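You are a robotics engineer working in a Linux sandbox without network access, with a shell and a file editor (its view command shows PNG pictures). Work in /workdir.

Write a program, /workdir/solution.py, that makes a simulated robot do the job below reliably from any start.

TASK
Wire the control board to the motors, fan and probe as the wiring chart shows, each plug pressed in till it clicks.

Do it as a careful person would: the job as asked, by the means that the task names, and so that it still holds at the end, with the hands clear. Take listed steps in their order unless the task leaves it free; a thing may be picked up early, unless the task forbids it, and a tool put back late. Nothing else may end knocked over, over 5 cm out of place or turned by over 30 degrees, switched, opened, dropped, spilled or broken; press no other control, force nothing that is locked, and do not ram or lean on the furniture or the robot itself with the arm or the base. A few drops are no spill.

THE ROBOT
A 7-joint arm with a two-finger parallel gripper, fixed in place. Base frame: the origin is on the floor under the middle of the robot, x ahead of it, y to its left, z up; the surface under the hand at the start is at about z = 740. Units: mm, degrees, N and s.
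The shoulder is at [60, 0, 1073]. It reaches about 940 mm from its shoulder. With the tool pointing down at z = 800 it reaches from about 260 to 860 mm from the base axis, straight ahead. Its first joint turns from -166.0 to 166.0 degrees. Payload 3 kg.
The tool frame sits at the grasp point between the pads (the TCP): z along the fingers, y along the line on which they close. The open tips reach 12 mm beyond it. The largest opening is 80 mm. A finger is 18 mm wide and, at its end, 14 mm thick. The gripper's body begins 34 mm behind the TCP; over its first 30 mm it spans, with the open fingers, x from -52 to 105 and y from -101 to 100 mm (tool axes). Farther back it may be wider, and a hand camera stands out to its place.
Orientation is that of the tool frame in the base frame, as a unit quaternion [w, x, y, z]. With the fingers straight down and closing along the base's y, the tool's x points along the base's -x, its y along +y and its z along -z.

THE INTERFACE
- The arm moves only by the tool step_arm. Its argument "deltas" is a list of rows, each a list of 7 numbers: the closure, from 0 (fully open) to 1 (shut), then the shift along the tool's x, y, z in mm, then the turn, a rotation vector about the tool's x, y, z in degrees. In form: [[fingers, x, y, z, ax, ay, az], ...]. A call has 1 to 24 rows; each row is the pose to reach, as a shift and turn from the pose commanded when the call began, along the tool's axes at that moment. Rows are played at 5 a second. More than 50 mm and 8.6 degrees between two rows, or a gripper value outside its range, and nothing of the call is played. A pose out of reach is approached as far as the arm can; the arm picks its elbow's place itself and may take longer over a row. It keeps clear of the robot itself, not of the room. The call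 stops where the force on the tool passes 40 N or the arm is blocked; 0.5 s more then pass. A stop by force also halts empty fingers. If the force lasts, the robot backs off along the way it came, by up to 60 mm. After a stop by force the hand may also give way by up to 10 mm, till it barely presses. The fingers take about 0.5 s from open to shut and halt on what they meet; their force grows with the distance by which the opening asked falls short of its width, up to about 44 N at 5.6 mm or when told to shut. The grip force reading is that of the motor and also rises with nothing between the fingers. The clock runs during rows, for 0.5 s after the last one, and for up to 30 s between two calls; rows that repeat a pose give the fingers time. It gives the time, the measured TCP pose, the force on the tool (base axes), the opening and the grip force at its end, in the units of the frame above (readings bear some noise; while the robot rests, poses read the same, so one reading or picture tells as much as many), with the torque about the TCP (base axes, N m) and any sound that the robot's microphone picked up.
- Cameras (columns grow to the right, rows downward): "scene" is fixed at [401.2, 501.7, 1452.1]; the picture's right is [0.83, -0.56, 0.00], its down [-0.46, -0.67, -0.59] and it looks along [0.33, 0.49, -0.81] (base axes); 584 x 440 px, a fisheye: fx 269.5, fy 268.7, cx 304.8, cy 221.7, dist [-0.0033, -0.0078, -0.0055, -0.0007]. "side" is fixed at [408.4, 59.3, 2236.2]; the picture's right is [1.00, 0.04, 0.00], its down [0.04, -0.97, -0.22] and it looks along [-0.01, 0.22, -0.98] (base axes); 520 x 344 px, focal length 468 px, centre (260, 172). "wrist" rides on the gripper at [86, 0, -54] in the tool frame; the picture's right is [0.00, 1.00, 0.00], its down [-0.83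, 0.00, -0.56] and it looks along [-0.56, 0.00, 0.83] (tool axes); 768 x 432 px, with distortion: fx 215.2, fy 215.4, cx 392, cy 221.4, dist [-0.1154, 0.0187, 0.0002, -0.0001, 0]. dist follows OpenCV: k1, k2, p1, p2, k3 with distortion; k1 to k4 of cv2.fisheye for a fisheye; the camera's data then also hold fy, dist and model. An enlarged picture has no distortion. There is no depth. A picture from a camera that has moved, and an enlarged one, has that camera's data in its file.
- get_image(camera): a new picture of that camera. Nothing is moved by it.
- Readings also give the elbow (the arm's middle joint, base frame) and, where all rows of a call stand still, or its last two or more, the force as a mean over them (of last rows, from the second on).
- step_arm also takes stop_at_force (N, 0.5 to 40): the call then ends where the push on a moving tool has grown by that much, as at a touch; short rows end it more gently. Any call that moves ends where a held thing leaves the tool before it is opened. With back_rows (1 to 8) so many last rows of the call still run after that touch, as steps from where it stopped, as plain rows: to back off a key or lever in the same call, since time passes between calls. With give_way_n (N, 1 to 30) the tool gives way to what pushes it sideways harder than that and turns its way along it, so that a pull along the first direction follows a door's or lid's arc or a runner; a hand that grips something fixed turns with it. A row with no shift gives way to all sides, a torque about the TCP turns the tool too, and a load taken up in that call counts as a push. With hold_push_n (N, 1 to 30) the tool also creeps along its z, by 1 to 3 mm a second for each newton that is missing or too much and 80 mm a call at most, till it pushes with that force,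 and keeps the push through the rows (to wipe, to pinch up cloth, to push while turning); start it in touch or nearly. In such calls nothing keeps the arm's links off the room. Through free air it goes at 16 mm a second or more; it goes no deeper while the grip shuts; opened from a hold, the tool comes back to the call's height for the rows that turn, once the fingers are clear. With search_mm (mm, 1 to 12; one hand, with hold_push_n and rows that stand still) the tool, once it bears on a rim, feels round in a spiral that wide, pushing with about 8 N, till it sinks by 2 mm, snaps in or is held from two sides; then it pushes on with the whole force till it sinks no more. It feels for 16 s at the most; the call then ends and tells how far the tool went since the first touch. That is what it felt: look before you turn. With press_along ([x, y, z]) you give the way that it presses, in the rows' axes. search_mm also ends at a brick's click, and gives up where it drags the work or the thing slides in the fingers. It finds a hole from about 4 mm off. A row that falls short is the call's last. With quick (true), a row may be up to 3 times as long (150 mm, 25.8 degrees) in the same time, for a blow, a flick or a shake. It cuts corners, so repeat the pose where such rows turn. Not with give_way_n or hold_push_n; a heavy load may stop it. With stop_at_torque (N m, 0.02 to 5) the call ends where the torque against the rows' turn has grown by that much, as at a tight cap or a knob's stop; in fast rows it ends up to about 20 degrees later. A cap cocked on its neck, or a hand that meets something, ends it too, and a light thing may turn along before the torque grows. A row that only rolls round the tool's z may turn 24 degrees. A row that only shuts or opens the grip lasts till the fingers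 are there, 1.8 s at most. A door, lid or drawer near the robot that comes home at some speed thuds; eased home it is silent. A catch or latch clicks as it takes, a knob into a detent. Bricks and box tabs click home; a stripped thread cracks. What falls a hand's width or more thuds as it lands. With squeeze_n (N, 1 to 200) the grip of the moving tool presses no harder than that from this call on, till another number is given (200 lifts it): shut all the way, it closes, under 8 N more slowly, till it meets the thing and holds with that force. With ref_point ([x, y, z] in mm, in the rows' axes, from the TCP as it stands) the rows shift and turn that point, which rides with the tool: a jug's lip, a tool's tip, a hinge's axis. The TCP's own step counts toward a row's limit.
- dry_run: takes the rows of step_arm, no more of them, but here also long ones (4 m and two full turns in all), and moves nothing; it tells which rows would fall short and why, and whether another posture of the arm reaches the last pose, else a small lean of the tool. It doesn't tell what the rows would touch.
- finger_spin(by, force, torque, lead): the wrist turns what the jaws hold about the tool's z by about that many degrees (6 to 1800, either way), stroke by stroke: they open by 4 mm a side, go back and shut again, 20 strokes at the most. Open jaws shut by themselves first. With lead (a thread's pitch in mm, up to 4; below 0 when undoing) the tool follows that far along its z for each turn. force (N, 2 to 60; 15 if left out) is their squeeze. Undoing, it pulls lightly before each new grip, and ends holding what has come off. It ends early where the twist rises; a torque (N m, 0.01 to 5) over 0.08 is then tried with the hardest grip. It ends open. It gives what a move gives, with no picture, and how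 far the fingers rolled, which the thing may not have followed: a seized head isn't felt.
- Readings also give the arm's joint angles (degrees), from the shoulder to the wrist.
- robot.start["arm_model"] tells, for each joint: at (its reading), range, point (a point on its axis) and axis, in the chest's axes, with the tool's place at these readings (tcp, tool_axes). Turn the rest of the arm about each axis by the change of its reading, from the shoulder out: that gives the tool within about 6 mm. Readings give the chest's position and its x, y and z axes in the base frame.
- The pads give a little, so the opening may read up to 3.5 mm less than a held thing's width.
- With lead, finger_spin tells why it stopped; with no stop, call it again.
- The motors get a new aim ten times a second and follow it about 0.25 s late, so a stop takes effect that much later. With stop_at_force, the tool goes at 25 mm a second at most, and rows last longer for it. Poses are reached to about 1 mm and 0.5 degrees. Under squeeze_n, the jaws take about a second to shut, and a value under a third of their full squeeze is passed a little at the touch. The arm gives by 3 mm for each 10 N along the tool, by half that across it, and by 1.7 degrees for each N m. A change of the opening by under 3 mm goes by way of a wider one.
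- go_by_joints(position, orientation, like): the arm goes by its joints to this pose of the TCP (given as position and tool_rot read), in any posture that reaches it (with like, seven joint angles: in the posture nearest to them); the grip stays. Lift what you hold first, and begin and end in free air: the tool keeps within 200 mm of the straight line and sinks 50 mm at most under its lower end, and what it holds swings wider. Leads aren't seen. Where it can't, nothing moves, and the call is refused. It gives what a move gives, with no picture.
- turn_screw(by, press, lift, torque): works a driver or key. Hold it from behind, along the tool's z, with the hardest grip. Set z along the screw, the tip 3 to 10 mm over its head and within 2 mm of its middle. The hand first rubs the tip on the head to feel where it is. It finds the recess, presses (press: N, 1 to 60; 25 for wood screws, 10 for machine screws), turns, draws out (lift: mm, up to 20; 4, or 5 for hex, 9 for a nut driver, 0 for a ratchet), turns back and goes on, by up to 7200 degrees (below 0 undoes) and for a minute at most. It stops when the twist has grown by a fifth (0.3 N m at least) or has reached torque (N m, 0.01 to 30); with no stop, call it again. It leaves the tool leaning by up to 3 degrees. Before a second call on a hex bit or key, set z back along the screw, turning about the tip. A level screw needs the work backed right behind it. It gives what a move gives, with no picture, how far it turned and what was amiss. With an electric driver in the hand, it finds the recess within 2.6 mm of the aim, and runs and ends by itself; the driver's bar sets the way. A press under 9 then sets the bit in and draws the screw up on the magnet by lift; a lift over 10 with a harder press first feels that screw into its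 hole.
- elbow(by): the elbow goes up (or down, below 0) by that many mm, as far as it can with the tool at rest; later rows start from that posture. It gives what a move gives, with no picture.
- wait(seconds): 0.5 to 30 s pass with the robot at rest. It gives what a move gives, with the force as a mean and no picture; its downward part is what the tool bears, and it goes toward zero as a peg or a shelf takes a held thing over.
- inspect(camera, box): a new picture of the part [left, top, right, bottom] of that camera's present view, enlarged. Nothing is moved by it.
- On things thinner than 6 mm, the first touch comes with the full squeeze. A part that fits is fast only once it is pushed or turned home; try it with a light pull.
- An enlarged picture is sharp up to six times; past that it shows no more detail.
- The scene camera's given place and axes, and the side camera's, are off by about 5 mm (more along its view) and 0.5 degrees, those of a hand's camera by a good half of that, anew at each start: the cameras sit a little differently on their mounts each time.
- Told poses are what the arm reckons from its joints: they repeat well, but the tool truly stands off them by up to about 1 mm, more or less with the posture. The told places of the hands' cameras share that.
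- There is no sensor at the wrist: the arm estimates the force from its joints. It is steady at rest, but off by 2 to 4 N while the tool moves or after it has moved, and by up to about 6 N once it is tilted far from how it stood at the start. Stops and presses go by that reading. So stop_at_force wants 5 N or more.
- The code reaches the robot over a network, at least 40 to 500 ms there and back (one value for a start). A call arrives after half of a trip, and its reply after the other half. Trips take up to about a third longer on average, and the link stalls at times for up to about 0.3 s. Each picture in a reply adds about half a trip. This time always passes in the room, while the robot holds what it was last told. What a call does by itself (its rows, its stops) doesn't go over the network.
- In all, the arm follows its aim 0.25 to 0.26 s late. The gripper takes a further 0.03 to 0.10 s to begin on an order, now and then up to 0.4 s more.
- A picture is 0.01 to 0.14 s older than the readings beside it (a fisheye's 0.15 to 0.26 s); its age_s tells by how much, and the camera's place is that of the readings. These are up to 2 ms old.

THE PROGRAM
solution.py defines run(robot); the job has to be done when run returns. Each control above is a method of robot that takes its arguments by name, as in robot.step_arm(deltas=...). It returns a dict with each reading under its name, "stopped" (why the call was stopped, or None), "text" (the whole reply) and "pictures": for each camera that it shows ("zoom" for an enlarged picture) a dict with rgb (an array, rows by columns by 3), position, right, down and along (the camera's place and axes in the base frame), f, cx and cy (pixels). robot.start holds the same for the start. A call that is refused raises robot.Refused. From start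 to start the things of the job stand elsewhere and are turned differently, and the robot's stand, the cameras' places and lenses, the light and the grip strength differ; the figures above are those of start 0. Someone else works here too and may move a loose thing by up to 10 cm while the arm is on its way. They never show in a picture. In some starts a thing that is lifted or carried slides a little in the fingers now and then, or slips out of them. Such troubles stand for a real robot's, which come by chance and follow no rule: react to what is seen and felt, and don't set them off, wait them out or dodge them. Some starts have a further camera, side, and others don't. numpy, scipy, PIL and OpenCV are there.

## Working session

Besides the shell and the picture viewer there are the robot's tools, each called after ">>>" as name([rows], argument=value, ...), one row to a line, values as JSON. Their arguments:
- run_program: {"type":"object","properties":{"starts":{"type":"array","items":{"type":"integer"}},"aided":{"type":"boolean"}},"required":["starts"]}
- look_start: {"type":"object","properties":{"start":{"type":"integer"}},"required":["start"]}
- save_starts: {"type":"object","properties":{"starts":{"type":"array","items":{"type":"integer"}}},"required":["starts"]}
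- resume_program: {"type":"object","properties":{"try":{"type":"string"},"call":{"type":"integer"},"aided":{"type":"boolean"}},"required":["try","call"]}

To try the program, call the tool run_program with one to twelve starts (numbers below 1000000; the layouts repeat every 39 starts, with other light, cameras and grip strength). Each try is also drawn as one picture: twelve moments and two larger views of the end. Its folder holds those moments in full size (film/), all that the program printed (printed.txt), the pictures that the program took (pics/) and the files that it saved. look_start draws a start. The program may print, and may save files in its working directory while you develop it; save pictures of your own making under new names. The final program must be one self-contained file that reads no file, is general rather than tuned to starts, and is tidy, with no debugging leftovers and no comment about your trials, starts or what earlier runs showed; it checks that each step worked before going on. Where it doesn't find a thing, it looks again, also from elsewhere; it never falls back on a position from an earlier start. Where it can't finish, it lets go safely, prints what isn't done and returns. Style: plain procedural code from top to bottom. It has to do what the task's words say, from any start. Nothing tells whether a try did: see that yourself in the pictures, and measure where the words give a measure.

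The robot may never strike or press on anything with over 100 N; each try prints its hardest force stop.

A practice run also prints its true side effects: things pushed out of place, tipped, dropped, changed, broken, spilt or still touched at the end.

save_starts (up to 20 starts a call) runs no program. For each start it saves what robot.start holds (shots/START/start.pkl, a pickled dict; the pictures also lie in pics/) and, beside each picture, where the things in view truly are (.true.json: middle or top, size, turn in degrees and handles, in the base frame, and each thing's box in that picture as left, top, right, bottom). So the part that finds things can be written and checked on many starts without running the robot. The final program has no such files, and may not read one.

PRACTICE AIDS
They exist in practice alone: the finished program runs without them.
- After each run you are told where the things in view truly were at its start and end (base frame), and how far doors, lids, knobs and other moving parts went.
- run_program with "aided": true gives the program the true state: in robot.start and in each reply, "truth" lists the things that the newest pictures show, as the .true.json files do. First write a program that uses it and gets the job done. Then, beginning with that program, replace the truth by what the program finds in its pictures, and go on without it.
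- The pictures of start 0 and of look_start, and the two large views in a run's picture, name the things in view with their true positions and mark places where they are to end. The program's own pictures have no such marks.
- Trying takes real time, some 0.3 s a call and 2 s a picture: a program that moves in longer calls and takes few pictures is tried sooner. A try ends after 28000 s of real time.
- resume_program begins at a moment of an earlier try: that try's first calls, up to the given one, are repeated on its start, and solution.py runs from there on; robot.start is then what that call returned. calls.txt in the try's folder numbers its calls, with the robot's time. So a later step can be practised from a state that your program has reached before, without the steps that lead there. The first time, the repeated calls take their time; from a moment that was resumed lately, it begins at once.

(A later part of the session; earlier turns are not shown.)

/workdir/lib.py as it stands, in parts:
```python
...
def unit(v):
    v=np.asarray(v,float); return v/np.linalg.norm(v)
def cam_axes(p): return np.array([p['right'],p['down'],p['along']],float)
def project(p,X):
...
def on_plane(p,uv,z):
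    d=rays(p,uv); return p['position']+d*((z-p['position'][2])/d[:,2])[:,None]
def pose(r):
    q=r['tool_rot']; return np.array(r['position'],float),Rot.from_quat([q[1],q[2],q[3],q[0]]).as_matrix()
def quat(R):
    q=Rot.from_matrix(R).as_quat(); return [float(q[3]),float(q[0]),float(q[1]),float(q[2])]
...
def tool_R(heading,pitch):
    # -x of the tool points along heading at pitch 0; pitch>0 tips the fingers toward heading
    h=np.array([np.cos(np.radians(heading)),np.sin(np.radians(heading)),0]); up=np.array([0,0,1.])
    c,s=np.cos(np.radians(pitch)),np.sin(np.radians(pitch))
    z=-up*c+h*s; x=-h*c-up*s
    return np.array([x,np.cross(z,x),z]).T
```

View /workdir/v/a.png

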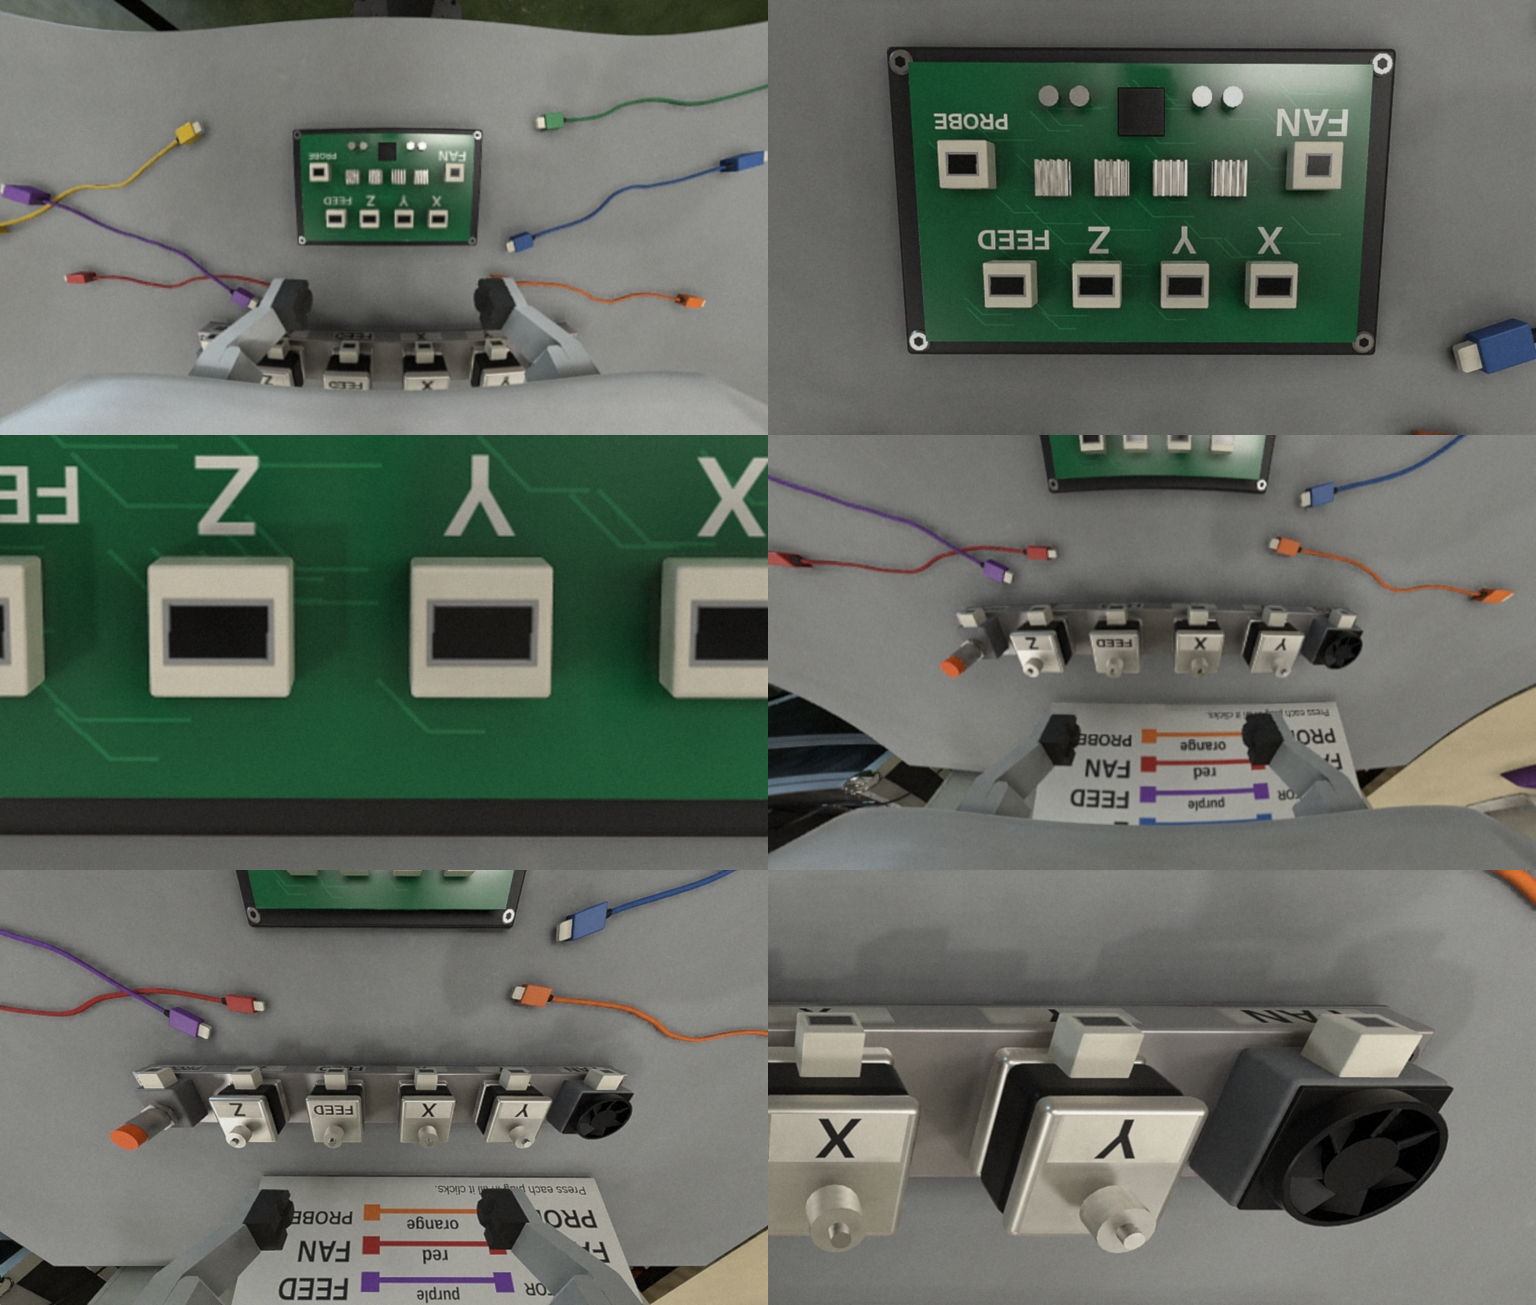

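View /workdir/v/b.png

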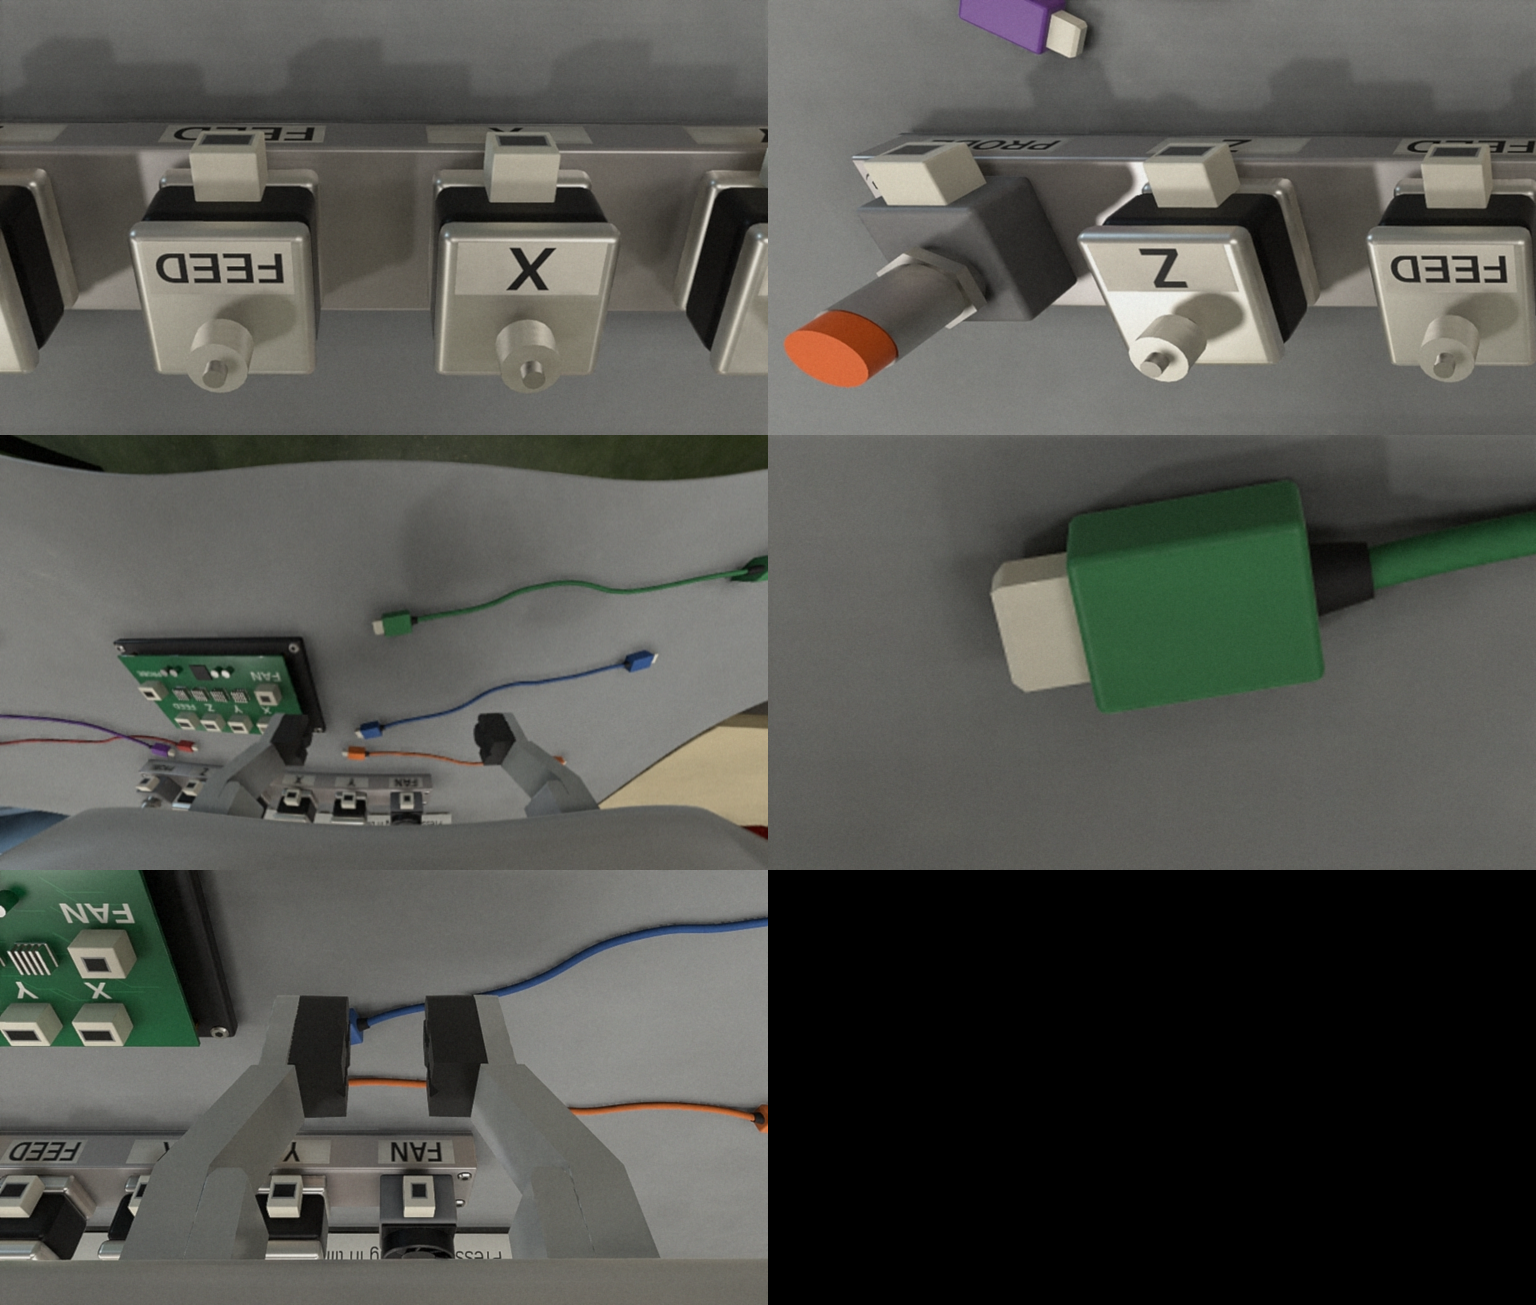

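```bash
cd /workdir; cat >> lib.py <<'EOF'
S={}
def rows_to(P0,R0,P,R,close,step=40,turn=8):
    d=R0.T@(np.asarray(P)-P0); w=Rot.from_matrix(R0.T@R).as_rotvec(degrees=True)
    n=max(1,int(np.ceil(max(np.linalg.norm(d)/step,np.linalg.norm(w)/turn))))
    return [[close,*(d*k/n).tolist(),*(w*k/n).tolist()] for k in range(1,n+1)]
def move(robot,P,R,close=None,step=40,turn=8,**kw):
    if close is not None: S['close']=close
    while True:
        P0,R0=pose(S['r'])
        rows=rows_to(P0,R0,P,R,S['close'],step,turn)
        S['r']=r=robot.step_arm(deltas=rows[:24],**kw)
        if len(rows)<=24 or r['stopped'] or np.linalg.norm(pose(r)[0]-P0)<.5: return r
def brief(r):
    return f"t={r['clock']} P={r['position']} F={r['wrist_force']} M={r['moment']} w={r['gripper_width']} g={r['gripper_force']} q={r['joint angles']} stop={r['stopped']} "+str({k:v for k,v in r.items() if k not in ('stopped','text','clock','position','tool_rot','wrist_force','mean force','moment','gripper_width','gripper_force','joint angles','elbow',"joints allow a turn about the tool's z of",'chest position','chest axes','pictures','truth')})
def joints(robot,P,R,**kw):
    S['r']=robot.go_by_joints(position=np.asarray(P,float).tolist(),orientation=quat(R),**kw); return S['r']
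EOF
cat > e2.py <<'EOF'
def run(robot):
    S['r']=robot.start; S['close']=0.8
    move(robot,[480,0,950],tool_R(0,0))
    move(robot,[480,-520,900],tool_R(0,0))
    for p in [0,15,25,30,35,40,45,55,-30,-40,-45,-50,-55,-60,-65,-70,-80]:
        x=560 if p>=0 else 390
        R=tool_R(0,p)
        z=790 if -62<p<37 else 830
        move(robot,[x,-520,850],R)
        move(robot,[x,-520,z],R)
        r=move(robot,[x,-520,735],R,step=2.5,stop_at_force=6)
        print(p,np.round(Rot.from_matrix(R.T@pose(r)[1]).as_rotvec(degrees=True),1),brief(r))
        if p in(40,-55):
            c=project(robot.start['pictures']['scene'],np.array(r['position'])-R[:,2]*60)
            try: robot.inspect(camera='scene',box=[int(c[0]-70),int(c[1]-50),int(c[0]+70),int(c[1]+50)])
            except robot.Refused as e: print(e)
        move(robot,[x,-520,850],R)
    p=robot.start['pictures']['scene']
    T=np.array([380,-330,1100.]); y=unit(T-p['position']); z=unit(np.cross(np.cross(y,[0,0,-1.]),y)); R=np.array([np.cross(y,z),y,z]).T
    r=move(robot,T+z*40,R); print(brief(r))
    c=project(p,T); print(c)
    z=robot.inspect(camera='scene',box=[max(0,int(c[0]-85)),max(0,int(c[1]-65)),int(c[0]+85),int(c[1]+65)])
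    pickle.dump((r,z),open('out.pkl','wb'))
EOF
cat lib.py e2.py > solution.py
```

```text
(no output)
```

>>> run_program(starts=[38])

```text
start 38: the program crashed; ended at 138 s after 76 calls; force stops 0; side effects: none; picture: runs/004_start38/film.png
truly, at the start (base frame, mm): yellow lead middle [489.0, -216.0, 742.0]; yellow plug middle [444.0, -84.0, 745.0], turned 19.0 degrees; yellow plug middle [534.0, -347.0, 745.0], turned -161.0 degrees; green lead middle [397.0, 388.0, 742.0]; green plug middle [404.0, 527.0, 745.0], turned -2.0 degrees; green plug middle [394.0, 250.0, 745.0], turned 178.0 degrees; blue lead middle [459.0, 285.0, 742.0]; blue plug middle [528.0, 405.0, 745.0], turned -29.0 degrees; blue plug middle [394.0, 163.0, 745.0], turned 151.0 degrees; purple lead middle [513.0, -176.0, 743.0]; purple plug middle [560.0, -46.0, 745.0], turned -19.0 degrees; purple plug middle [467.0, -307.0, 745.0], turned 161.0 degrees; red lead middle [581.0, -162.0, 742.0]; red plug middle [602.0, -25.0, 745.0], turned -10.0 degrees; red plug middle [556.0, -299.0, 745.0], turned 170.0 degrees; orange lead middle [606.0, 337.0, 742.0]
truly, at the end (base frame, mm): yellow lead middle [489.0, -216.0, 742.0]; yellow plug middle [444.0, -84.0, 745.0], turned 19.0 degrees; yellow plug middle [534.0, -347.0, 745.0], turned -161.0 degrees; green lead middle [397.0, 388.0, 742.0]; green plug middle [394.0, 250.0, 745.0], turned 178.0 degrees; blue lead middle [459.0, 285.0, 742.0]; blue plug middle [528.0, 405.0, 745.0], turned -29.0 degrees; blue plug middle [394.0, 163.0, 745.0], turned 151.0 degrees; purple lead middle [513.0, -176.0, 743.0]; purple plug middle [560.0, -46.0, 745.0], turned -19.0 degrees; purple plug middle [467.0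, -307.0, 745.0], turned 161.0 degrees; red lead middle [581.0, -162.0, 742.0]; red plug middle [602.0, -25.0, 745.0], turned -10.0 degrees; red plug middle [556.0, -299.0, 745.0], turned 170.0 degrees; orange lead middle [606.0, 337.0, 742.0]; orange plug middle [584.0, 474.0, 745.0], turned 8.0 degrees
 force on the tool changed by as much as was asked; the commanded pose now lies on the row's line, as far along as the tool got {'stopped in row 14': "the force on the tool changed by as much as was asked; the commanded pose now lies on the row's line, as far along as the tool got"}
-65 [-0.3  0.1  0.1] t=118.2 P=[390.2, -520.0, 768.0] F=[0.7, -2.3, -2.8] M=[-0.02, 0.27, -0.32] w=15.8 g=0.1 q=[-23.3, 77.8, -37.2, 59.0, -8.2, 96.9, -47.4] stop=stopped in row 3: the force on the tool changed by as much as was asked; the commanded pose now lies on the row's line, as far along as the tool got {'stopped in row 3': "the force on the tool changed by as much as was asked; the commanded pose now lies on the row's line, as far along as the tool got"}
-70 [-0.1 -0.2 -0.2] t=126.8 P=[390.2, -520.2, 772.9] F=[2.0, 1.4, -1.0] M=[-0.17, 0.1, 0.07] w=15.8 g=0.1 q=[-24.7, 81.2, -36.8, 52.7, -11.0, 102.9, -48.2] stop=stopped in row 24: the force on the tool changed by as much as was asked; the commanded pose now lies on the row's line, as far along as the tool got {'stopped in row 24': "the force on the tool changed by as much as was asked; the commanded pose now lies on the row's line, as far along as the tool got"}
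-80 [-0.  -0.1 -0.2] t=134.2 P=[390.0, -519.7, 782.9] F=[0.1, 0.8, -1.8] M=[-0.18, 0.05, -0.1] w=15.8 g=0.1 q=[-29.7, 96.2, -45.2, 26.9, -10.2, 119.9, -54.2] stop=stopped in row 21: the force on the tool changed by as much as was asked; the commanded pose now lies on the row's line, as far along as the tool got {'stopped in row 21': "the force on the tool changed by as much as was asked; the commanded pose now lies on the row's line, as far along as the tool got"}
t=138.0 P=[370.0, -339.7, 1062.1] F=[0.5, -0.8, 0.0] M=[0.05, 0.01, -0.08] w=15.8 g=0.1 q=[13.4, -20.0, -49.2, 133.8, -40.4, 70.6, 30.4] stop=None {}
[545.81981404 227.21942296]
Traceback (most recent call last):
  File "solution.py", line 82, in run
    z=robot.inspect(camera='scene',box=[max(0,int(c[0]-85)),max(0,int(c[1]-65)),int(c[0]+85),int(c[1]+65)])
Refused: 630 is not a number from 0 to 584
```

```bash
cd /workdir/runs/004_start38; cut -c1-185 printed.txt | head -18; ls pics film; python3 -c "
import cv2,glob,numpy as np
fs=sorted(glob.glob('pics/*zoom.png'))
cv2.imwrite('/workdir/v/a.png',np.hstack([cv2.resize(cv2.imread(f),(584,440)) for f in fs]))"
```

```text
0 [ 0.  -0.1 -0.2] t=12.6 P=[559.6, -520.7, 752.1] F=[0.6, -0.7, 1.0] M=[0.02, 0.13, 0.02] w=16.0 g=0.3 q=[-23.8, 61.7, -29.7, 78.4, 35.3, 49.0, -64.0] stop=stopped in row 18: the force
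15 [ 0.2  0.2 -0.1] t=19.6 P=[559.8, -520.0, 754.2] F=[-2.1, 1.6, 2.2] M=[-0.18, 0.08, 0.03] w=15.8 g=0.1 q=[-29.5, 55.9, -20.9, 87.1, 48.4, 36.7, -79.0] stop=stopped in row 17: the for
25 [-0.4  0.2 -0.1] t=26.7 P=[560.3, -520.0, 754.9] F=[-0.2, 0.8, 1.8] M=[-0.08, 0.3, 0.01] w=15.8 g=0.1 q=[-35.7, 53.7, -13.5, 89.6, 59.8, 32.3, -92.9] stop=stopped in row 16: the forc
30 [-0.3  0.1  0.3] t=33.5 P=[560.0, -520.4, 755.1] F=[1.3, -0.9, 2.8] M=[-0.1, 0.33, 0.09] w=15.8 g=0.1 q=[-39.4, 52.9, -9.3, 90.6, 65.7, 30.5, -100.0] stop=stopped in row 17: the forc
35 [0.  0.1 0.1] t=40.4 P=[559.1, -520.0, 755.2] F=[-1.8, -1.2, 3.3] M=[-0.01, 0.23, 0.15] w=15.8 g=0.2 q=[-43.5, 52.4, -4.7, 91.4, 72.1, 29.3, -108.5] stop=stopped in row 16: the force
40 [-0.1  0.3  0.1] t=50.2 P=[559.0, -520.5, 763.3] F=[-0.4, 1.4, 1.6] M=[-0.24, 0.28, -0.05] w=15.8 g=0.2 q=[-46.9, 51.3, -1.5, 92.2, 77.6, 30.1, -115.4] stop=stopped in row 6: the for
604 is not a number from 0 to 584
45 [-0.1  0.4  0.1] t=58.6 P=[559.9, -519.6, 772.1] F=[-0.6, 0.8, 2.5] M=[-0.08, 0.4, -0.04] w=15.8 g=0.1 q=[-49.8, 50.2, 1.1, 93.2, 83.3, 31.7, -122.0] stop=stopped in row 24: the forc
55 [0.2 0.5 0. ] t=65.8 P=[559.6, -519.5, 789.4] F=[-0.6, 1.9, 3.4] M=[-0.18, 0.65, -0.17] w=15.8 g=0.1 q=[-54.7, 48.7, 4.4, 95.1, 94.0, 37.3, -134.1] stop=stopped in row 19: the force 
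-30 [ 0.1  0.1 -0.3] t=74.9 P=[389.9, -519.7, 754.7] F=[-0.3, 0.9, 0.3] M=[-0.01, 0.05, -0.03] w=16.0 g=0.1 q=[-21.2, 57.1, -36.0, 92.8, 8.9, 57.8, -54.9] stop=stopped in row 18: the fo
-40 [0.1 0.1 0. ] t=81.8 P=[389.2, -519.8, 754.8] F=[2.1, 0.0, 0.4] M=[0.1, 0.18, -0.09] w=15.8 g=0.2 q=[-20.1, 62.6, -37.5, 85.2, 4.1, 67.7, -51.0] stop=stopped in row 16: the force on
-45 [-0.1 -0.2 -0. ] t=88.8 P=[390.4, -520.3, 754.6] F=[-0.6, 0.1, -0.4] M=[-0.09, -0.1, -0.04] w=15.8 g=0.2 q=[-20.5, 65.5, -37.6, 80.4, 2.0, 73.3, -49.6] stop=stopped in row 17: the f
-50 [-0.1 -0.1 -0.2] t=95.6 P=[389.8, -519.9, 754.1] F=[0.7, -0.1, -0.2] M=[0.07, 0.04, -0.02] w=16.0 g=0.5 q=[-20.5, 68.6, -37.9, 75.8, -0.1, 78.6, -48.9] stop=stopped in row 17: the f
-55 [-0.  -0.2 -0.2] t=102.3 P=[390.7, -520.3, 756.0] F=[1.6, 0.4, -1.1] M=[-0.15, 0.18, 0.0] w=15.8 g=0.1 q=[-20.8, 72.0, -38.4, 70.5, -1.9, 84.3, -48.4] stop=stopped in row 16: the fo
454 is not a number from 0 to 440
-60 [-0.3  0.1 -0. ] t=108.8 P=[389.7, -520.5, 762.2] F=[1.0, -0.5, -0.6] M=[0.02, -0.1, -0.13] w=15.8 g=0.2 q=[-22.2, 74.7, -37.7, 64.9, -5.2, 90.8, -47.6] stop=stopped in row 14: the 
-65 [-0.3  0.1  0.1] t=118.2 P=[390.2, -520.0, 768.0] F=[0.7, -2.3, -2.8] M=[-0.02, 0.27, -0.32] w=15.8 g=0.1 q=[-23.3, 77.8, -37.2, 59.0, -8.2, 96.9, -47.4] stop=stopped in row 3: the 
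-70 [-0.1 -0.2 -0.2] t=126.8 P=[390.2, -520.2, 772.9] F=[2.0, 1.4, -1.0] M=[-0.17, 0.1, 0.07] w=15.8 g=0.1 q=[-24.7, 81.2, -36.8, 52.7, -11.0, 102.9, -48.2] stop=stopped in row 24: the 
film:
00_0s.png
01_13s.png
02_27s.png
03_33s.png
04_48s.png
05_66s.png
06_76s.png
07_89s.png
08_102s.png
09_109s.png
10_127s.png
11_138s.png

pics:
000_scene.json
000_scene.png
000_side.json
000_side.png
000_wrist.json
000_wrist.pngTraceback (most recent call last):
  File "<string>", line 4, in <module>
    cv2.imwrite('/workdir/v/a.png',np.hstack([cv2.resize(cv2.imread(f),(584,440)) for f in fs]))
                                   ~~~~~~~~~^^^^^^^^^^^^^^^^^^^^^^^^^^^^^^^^^^^^^^^^^^^^^^^^^^^
    return _nx.concatenate(arrs, 1, dtype=dtype, casting=casting)
           ~~~~~~~~~~~~~~~^^^^^^^^^^^^^^^^^^^^^^^^^^^^^^^^^^^^^^^
ValueError: need at least one array to concatenate
```

View /workdir/v/a.png

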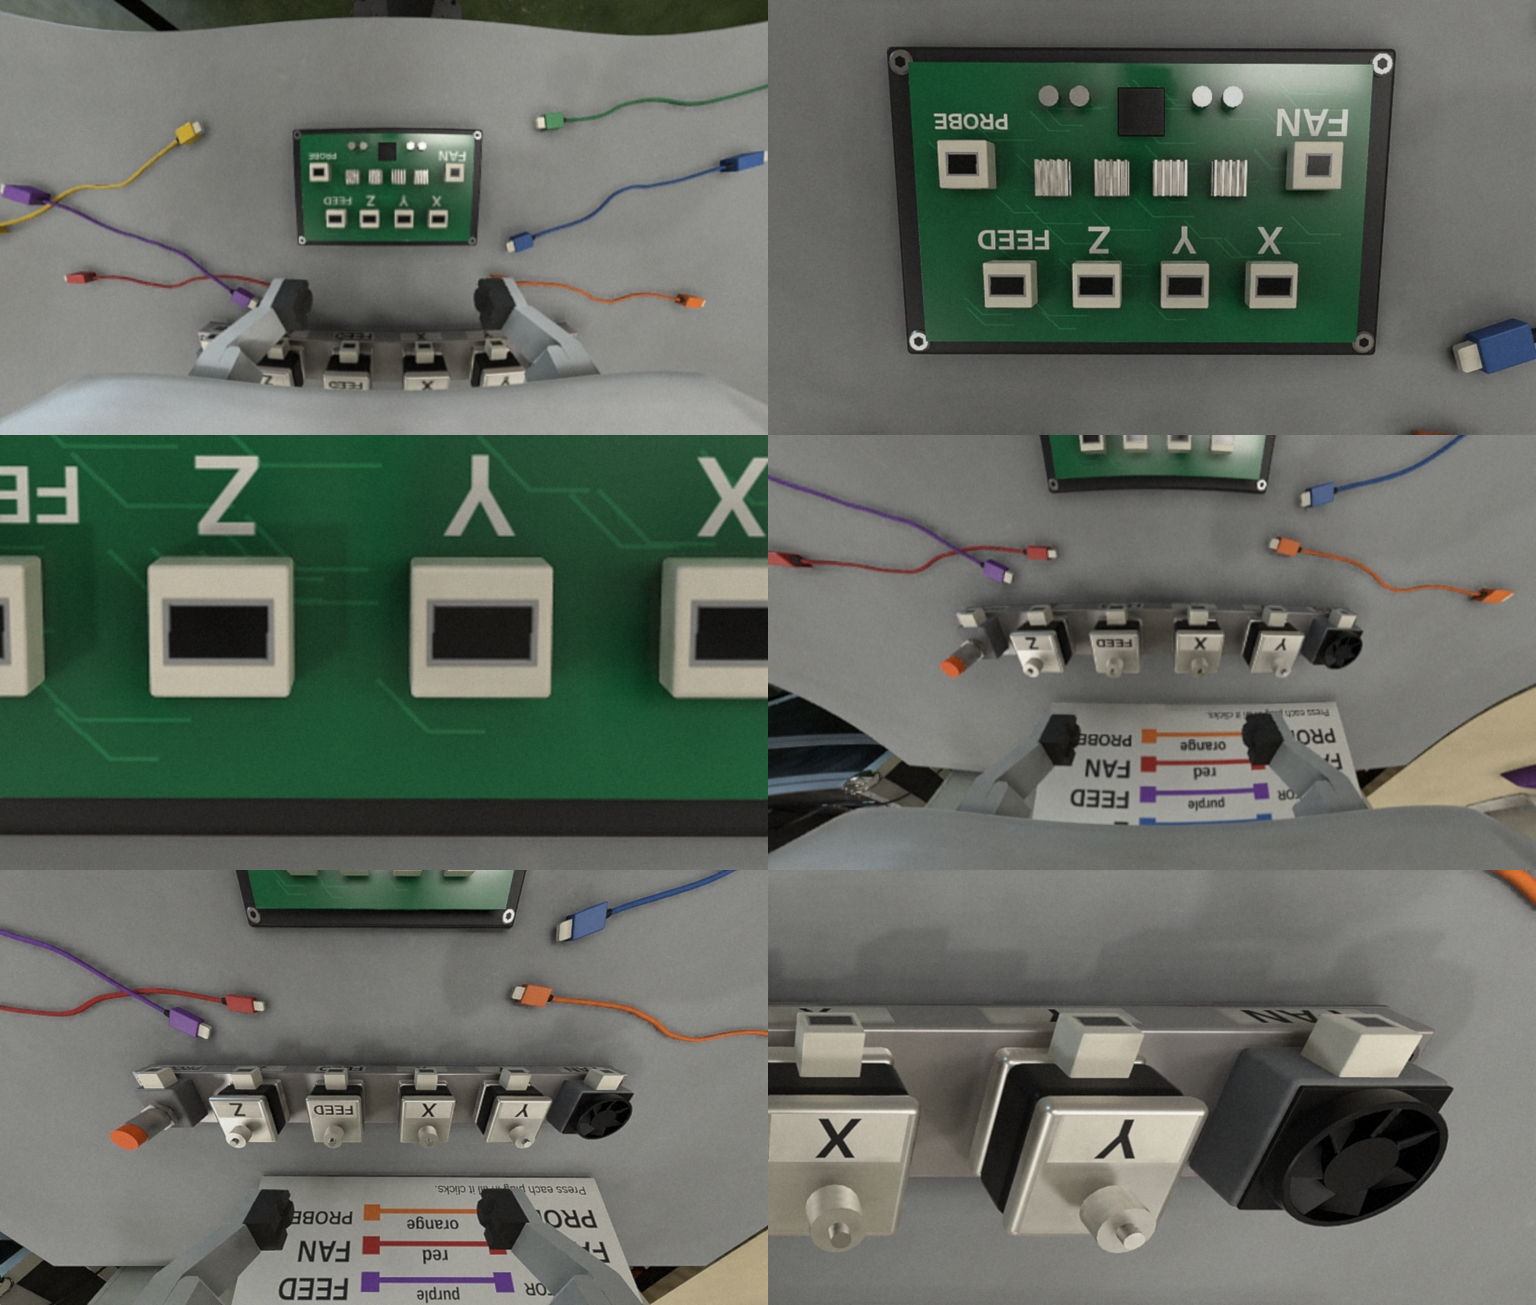

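View /workdir/runs/004_start38/film.png

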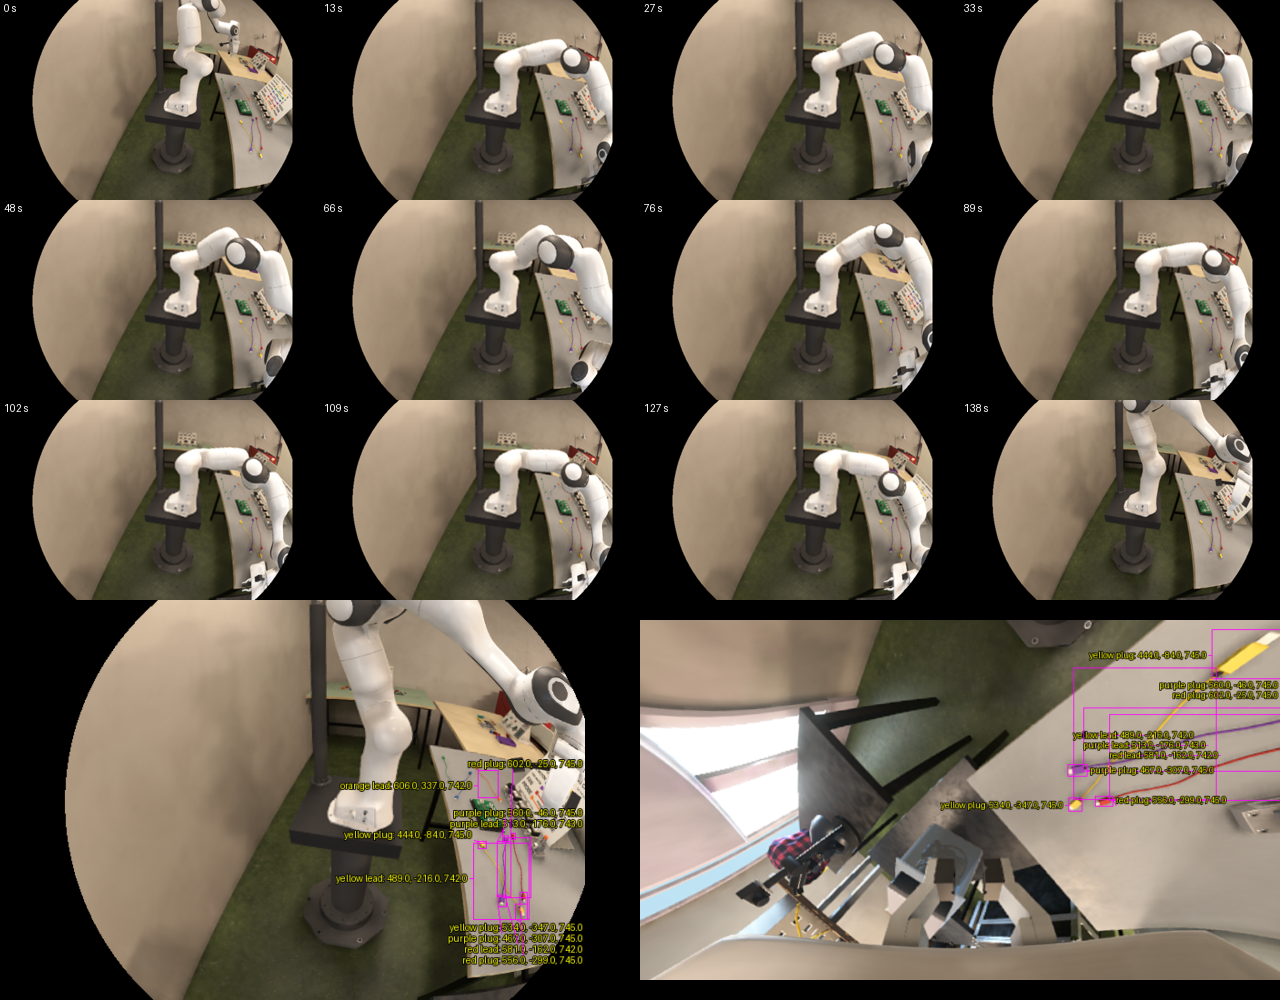

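```bash
cd /workdir; cat >> lib.py <<'EOF'
def wrist_cam(robot):
    p=robot.start['pictures'].get('wrist')
    if 'mount' not in S:
        if p is None: p=robot.get_image(camera='wrist')['pictures']['wrist']
        P0,R0=pose(robot.start)
        S['mount']=(R0.T@(p['position']-P0),cam_axes(p)@R0,{k:v for k,v in p.items() if k!='rgb'})
    t,A,p=S['mount']; P,R=pose(S['r']); A=A@R.T
    return dict(p,position=P+R@t,right=A[0],down=A[1],along=A[2])
def zoom(robot,T,size):
    p=wrist_cam(robot); c=project(p,T); s=max(64,size/np.linalg.norm(T-p['position'])*215/2)
    box=[int(np.clip(c[0]-s,0,760)),int(np.clip(c[1]-s*.5625,0,425)),int(np.clip(c[0]+s,8,768)),int(np.clip(c[1]+s*.5625,8,432))]
    z=robot.inspect(camera='wrist',box=box)['pictures']['zoom']; z['tool']=pose(S['r']); z['q']=S['r']['joint angles']; z['box']=box
    return z
def hv(h): return np.array([np.cos(np.radians(h)),np.sin(np.radians(h)),0])
EOF
cat > e3.py <<'EOF'
def run(robot):
    S['r']=robot.start; S['close']=0.0
    out=[]
    p=robot.start['pictures']['scene']
    T=np.array([430,520,1080.])
    for hd,pt in [(55,-15),(-40,0),(-125,10)]:
        R=tool_R(hd,pt)
        R=Rot.from_rotvec(-p['right']*np.radians(-75)).as_matrix()@R
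        try:
            r=joints(robot,T+R[:,2]*60,R); c=project(p,T)
            z=robot.inspect(camera='scene',box=[max(0,int(c[0]-100)),max(0,int(c[1]-75)),min(584,int(c[0]+100)),min(440,int(c[1]+75))])['pictures']['zoom']
            z['tool']=pose(r); z['tag']='hand'; out.append(z)
        except robot.Refused as e: print(e)
    joints(robot,[350,350,1000],tool_R(45,0),like=[45,0,0,130,0,50,0])
    B=np.array([518,425,755.]); h=45.5; f=hv(h); rt=hv(h-90)
    B=on_plane(dict(position=np.array([513.6, 419.4, 954.5]),right=[-0.7134,0.7007,0.0052],down=[0.6921, 0.7036, 0.1612],along=[ 0.1094,  0.1187, -0.9869],f=552.1,cx=385.3,cy=295.4),[[373,205]],752)[0]
    def view(T,pitch,dist,shots,tag,head=h):
        R=tool_R(head,pitch)
        P=T-R@np.array([-.45,0,.89])*dist-R@np.array([86,0,-54])
        r=move(robot,P,R); r=move(robot,P,R); print(brief(r))
        for TT,ss in shots:
            z=zoom(robot,TT,ss); z['tag']=tag; out.append(z)
    for hd,pt,d in [(h,-25,170),(h,15,190),(h+50,0,180),(h-50,0,180),(h-100,-10,200),(h,-45,160)]:
        view(B,pt,d,[(B,190)],'board',hd)
    view(B+f*25,0,150,[(B+f*25+[0,0,10],60),(B-f*12+rt*58+[0,0,10],60),(B-f*12-rt*58+[0,0,10],60)],'bs')
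    Rl=np.array([630,530,775.])
    for o,hd,pt in [(-100,h,20),(0,h,30),(100,h,20),(0,h+25,5),(0,h-25,5)]:
        view(Rl+rt*o,pt,200,[(Rl-rt*90,200),(Rl+rt*90,200)],'rail',hd)
    for o in(-130,0,130):
        view(Rl+rt*o+[0,0,5],15,150,[(Rl+rt*(o-30),60),(Rl+rt*(o+30),60)],'rs')
    pickle.dump(out,open('out.pkl','wb'))
EOF
cat lib.py e3.py > solution.py
cat > mont.py <<'EOF'
import cv2,numpy as np
def mont(ims,name='/workdir/v/a.png',cols=3,w=512,h=None,rgb=True,labels=None):
    h=h or int(w*ims[0].shape[0]/ims[0].shape[1]); o=[]
    for k,i in enumerate(ims):
        if i.ndim==2: i=np.dstack([i]*3)
        s=min(w/i.shape[1],h/i.shape[0]); j=cv2.resize(i,(int(i.shape[1]*s),int(i.shape[0]*s)),interpolation=cv2.INTER_AREA if s<1 else cv2.INTER_CUBIC)
        c=np.zeros((h,w,3),np.uint8); c[:j.shape[0],:j.shape[1]]=j[...,::-1] if rgb else j
        cv2.putText(c,str(labels[k] if labels else k),(3,15),0,.5,(0,255,255),1); o.append(c)
    while len(o)%cols: o.append(o[0]*0)
    cv2.imwrite(name,np.vstack([np.hstack(o[i:i+cols]) for i in range(0,len(o),cols)]))
EOF
```

```text
(no output)
```

>>> run_program(starts=[0])

```text
start 0: the program ran to its end; ended at 82 s after 62 calls; force stops 0; side effects: none; picture: runs/005_start0/film.png
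truly, at the start (base frame, mm): yellow lead middle [748.0, 181.0, 742.0]; yellow plug middle [620.0, 235.0, 745.0], turned 67.0 degrees; yellow plug middle [875.0, 127.0, 745.0], turned -114.0 degrees; green lead middle [243.0, 562.0, 742.0]; green plug middle [130.0, 643.0, 745.0], turned 55.0 degrees; green plug middle [359.0, 486.0, 745.0], turned -125.0 degrees; blue lead middle [336.0, 613.0, 742.0]; blue plug middle [212.0, 675.0, 745.0], turned 64.0 degrees; blue plug middle [462.0, 555.0, 745.0], turned -116.0 degrees; purple lead middle [759.0, 262.0, 744.0]; purple plug middle [715.0, 393.0, 745.0], turned 13.0 degrees; purple plug middle [809.0, 133.0, 745.0], turned -161.0 degrees; red lead middle [766.0, 320.0, 742.0]; red plug middle [669.0, 418.0, 745.0], turned 38.0 degrees; red plug middle [863.0, 222.0, 745.0], turned -137.0 degrees; orange lead middle [424.0, 682.0, 742.0]
truly, at the end (base frame, mm): yellow lead middle [748.0, 181.0, 742.0]; yellow plug middle [620.0, 235.0, 745.0], turned 67.0 degrees; yellow plug middle [875.0, 127.0, 745.0], turned -114.0 degrees; green lead middle [243.0, 562.0, 742.0]; green plug middle [130.0, 643.0, 745.0], turned 55.0 degrees; green plug middle [359.0, 486.0, 745.0], turned -125.0 degrees; blue lead middle [336.0, 613.0, 742.0]; blue plug middle [212.0, 675.0, 745.0], turned 64.0 degrees; blue plug middle [462.0, 555.0, 745.0], turned -116.0 degrees; purple lead middle [759.0, 262.0, 744.0]; purple plug middle [715.0, 393.0, 745.0], turned 13.0 degrees; purple plug middle [809.0, 133.0, 745.0], turned -161.0 degrees; red lead middle [766.0, 320.0, 742.0]; red plug middle [669.0, 418.0, 745.0], turned 38.0 degrees; red plug middle [863.0, 222.0, 745.0], turned -137.0 degrees; orange lead middle [424.0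, 682.0, 742.0]
t=21.8 P=[551.4, 452.4, 835.5] F=[-0.1, -1.0, -0.6] M=[0.06, -0.04, -0.15] w=80.1 g=0.0 q=[42.2, 54.5, 1.1, 66.8, -1.9, 83.8, -1.6] stop=None {}
t=25.7 P=[496.0, 395.9, 863.0] F=[-0.1, -1.3, -0.5] M=[0.14, 0.01, 0.08] w=80.1 g=0.0 q=[39.1, 21.6, 2.9, 129.4, -0.8, 14.3, -3.4] stop=None {}
t=29.7 P=[515.5, 422.4, 858.6] F=[-1.1, -0.3, 0.0] M=[0.07, -0.09, -0.02] w=80.1 g=0.0 q=[32.1, 29.5, 11.1, 111.5, -8.8, 39.6, -46.8] stop=None {}
t=34.8 P=[521.1, 417.3, 858.0] F=[-0.5, -1.5, -0.3] M=[0.19, -0.02, -0.01] w=80.1 g=0.1 q=[47.8, 29.3, -5.9, 111.3, 4.7, 39.7, 43.2] stop=None {}
t=38.8 P=[525.8, 402.9, 875.6] F=[-0.4, -1.7, 0.2] M=[0.16, 0.02, -0.07] w=80.1 g=0.0 q=[47.7, 26.8, -9.0, 112.5, 21.1, 42.2, 78.2] stop=None {}
t=43.9 P=[554.7, 449.5, 823.0] F=[0.0, -2.3, 0.7] M=[0.19, -0.07, -0.16] w=80.1 g=0.1 q=[38.5, 77.6, 3.9, 27.6, 4.5, 111.0, 23.7] stop=None {'out of reach, approached as far as the arm can': 'row 1 (row 1: the arm is stretched; short by 7.0 mm and 7.0 degrees)'}
t=47.8 P=[546.0, 448.9, 830.7] F=[0.4, -0.9, 0.2] M=[0.02, 0.07, 0.0] w=80.1 g=0.1 q=[37.4, 38.0, 5.8, 100.9, -5.1, 41.6, 0.5] stop=None {}
t=52.3 P=[527.0, 567.4, 889.4] F=[-0.6, -0.3, -1.2] M=[0.18, -0.03, 0.04] w=80.1 g=0.0 q=[46.6, 37.3, 4.2, 99.2, -9.3, 23.7, 11.8] stop=None {}
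t=56.1 P=[584.3, 482.7, 879.6] F=[0.1, -1.4, 0.0] M=[0.14, 0.12, 0.07] w=80.1 g=0.0 q=[36.0, 35.1, 5.9, 110.4, -9.3, 5.1, 3.8] stop=None {}
t=59.9 P=[669.6, 426.6, 890.0] F=[0.4, -0.4, -0.7] M=[0.06, 0.0, -0.09] w=80.1 g=0.0 q=[24.1, 39.3, 11.8, 96.3, -6.8, 25.6, -7.6] stop=None {}
t=64.1 P=[625.3, 516.1, 898.2] F=[0.6, -0.5, -1.2] M=[0.11, 0.1, -0.03] w=80.1 g=0.0 q=[30.6, 49.4, 16.4, 72.2, -11.8, 56.1, -23.2] stop=None {}
t=68.6 P=[616.0, 524.4, 898.3] F=[-0.1, -1.3, -0.2] M=[0.13, 0.07, -0.1] w=80.1 g=0.0 q=[39.8, 47.8, 5.5, 73.4, -7.3, 54.8, 26.7] stop=None {}
t=72.5 P=[535.8, 618.5, 861.3] F=[-1.7, -1.8, -0.1] M=[0.12, -0.16, 0.06] w=80.1 g=0.0 q=[45.1, 49.5, 9.7, 80.1, -14.5, 36.5, 15.5] stop=None {}
t=76.4 P=[628.2, 528.3, 861.8] F=[-0.9, -1.0, 0.1] M=[0.14, -0.01, -0.02] w=80.1 g=0.1 q=[33.8, 48.8, 11.3, 81.9, -12.2, 35.4, 3.7] stop=None {}
t=80.3 P=[721.4, 436.2, 861.1] F=[0.6, -1.2, -0.2] M=[0.2, 0.04, 0.1] w=80.1 g=0.1 q=[24.0, 52.4, 12.3, 75.3, -10.1, 38.8, -7.8] stop=None {}
```

```bash
cd /workdir; python3 -c "
from mont import *;import pickle
o=pickle.load(open('runs/005_start0/out.pkl','rb'))
mont([z['rgb'] for z in o if z['tag']=='hand'],'v/b.png',w=500,h=380)
mont([z['rgb'] for z in o],cols=4,w=400,h=227)"
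```

```text
(no output)
```

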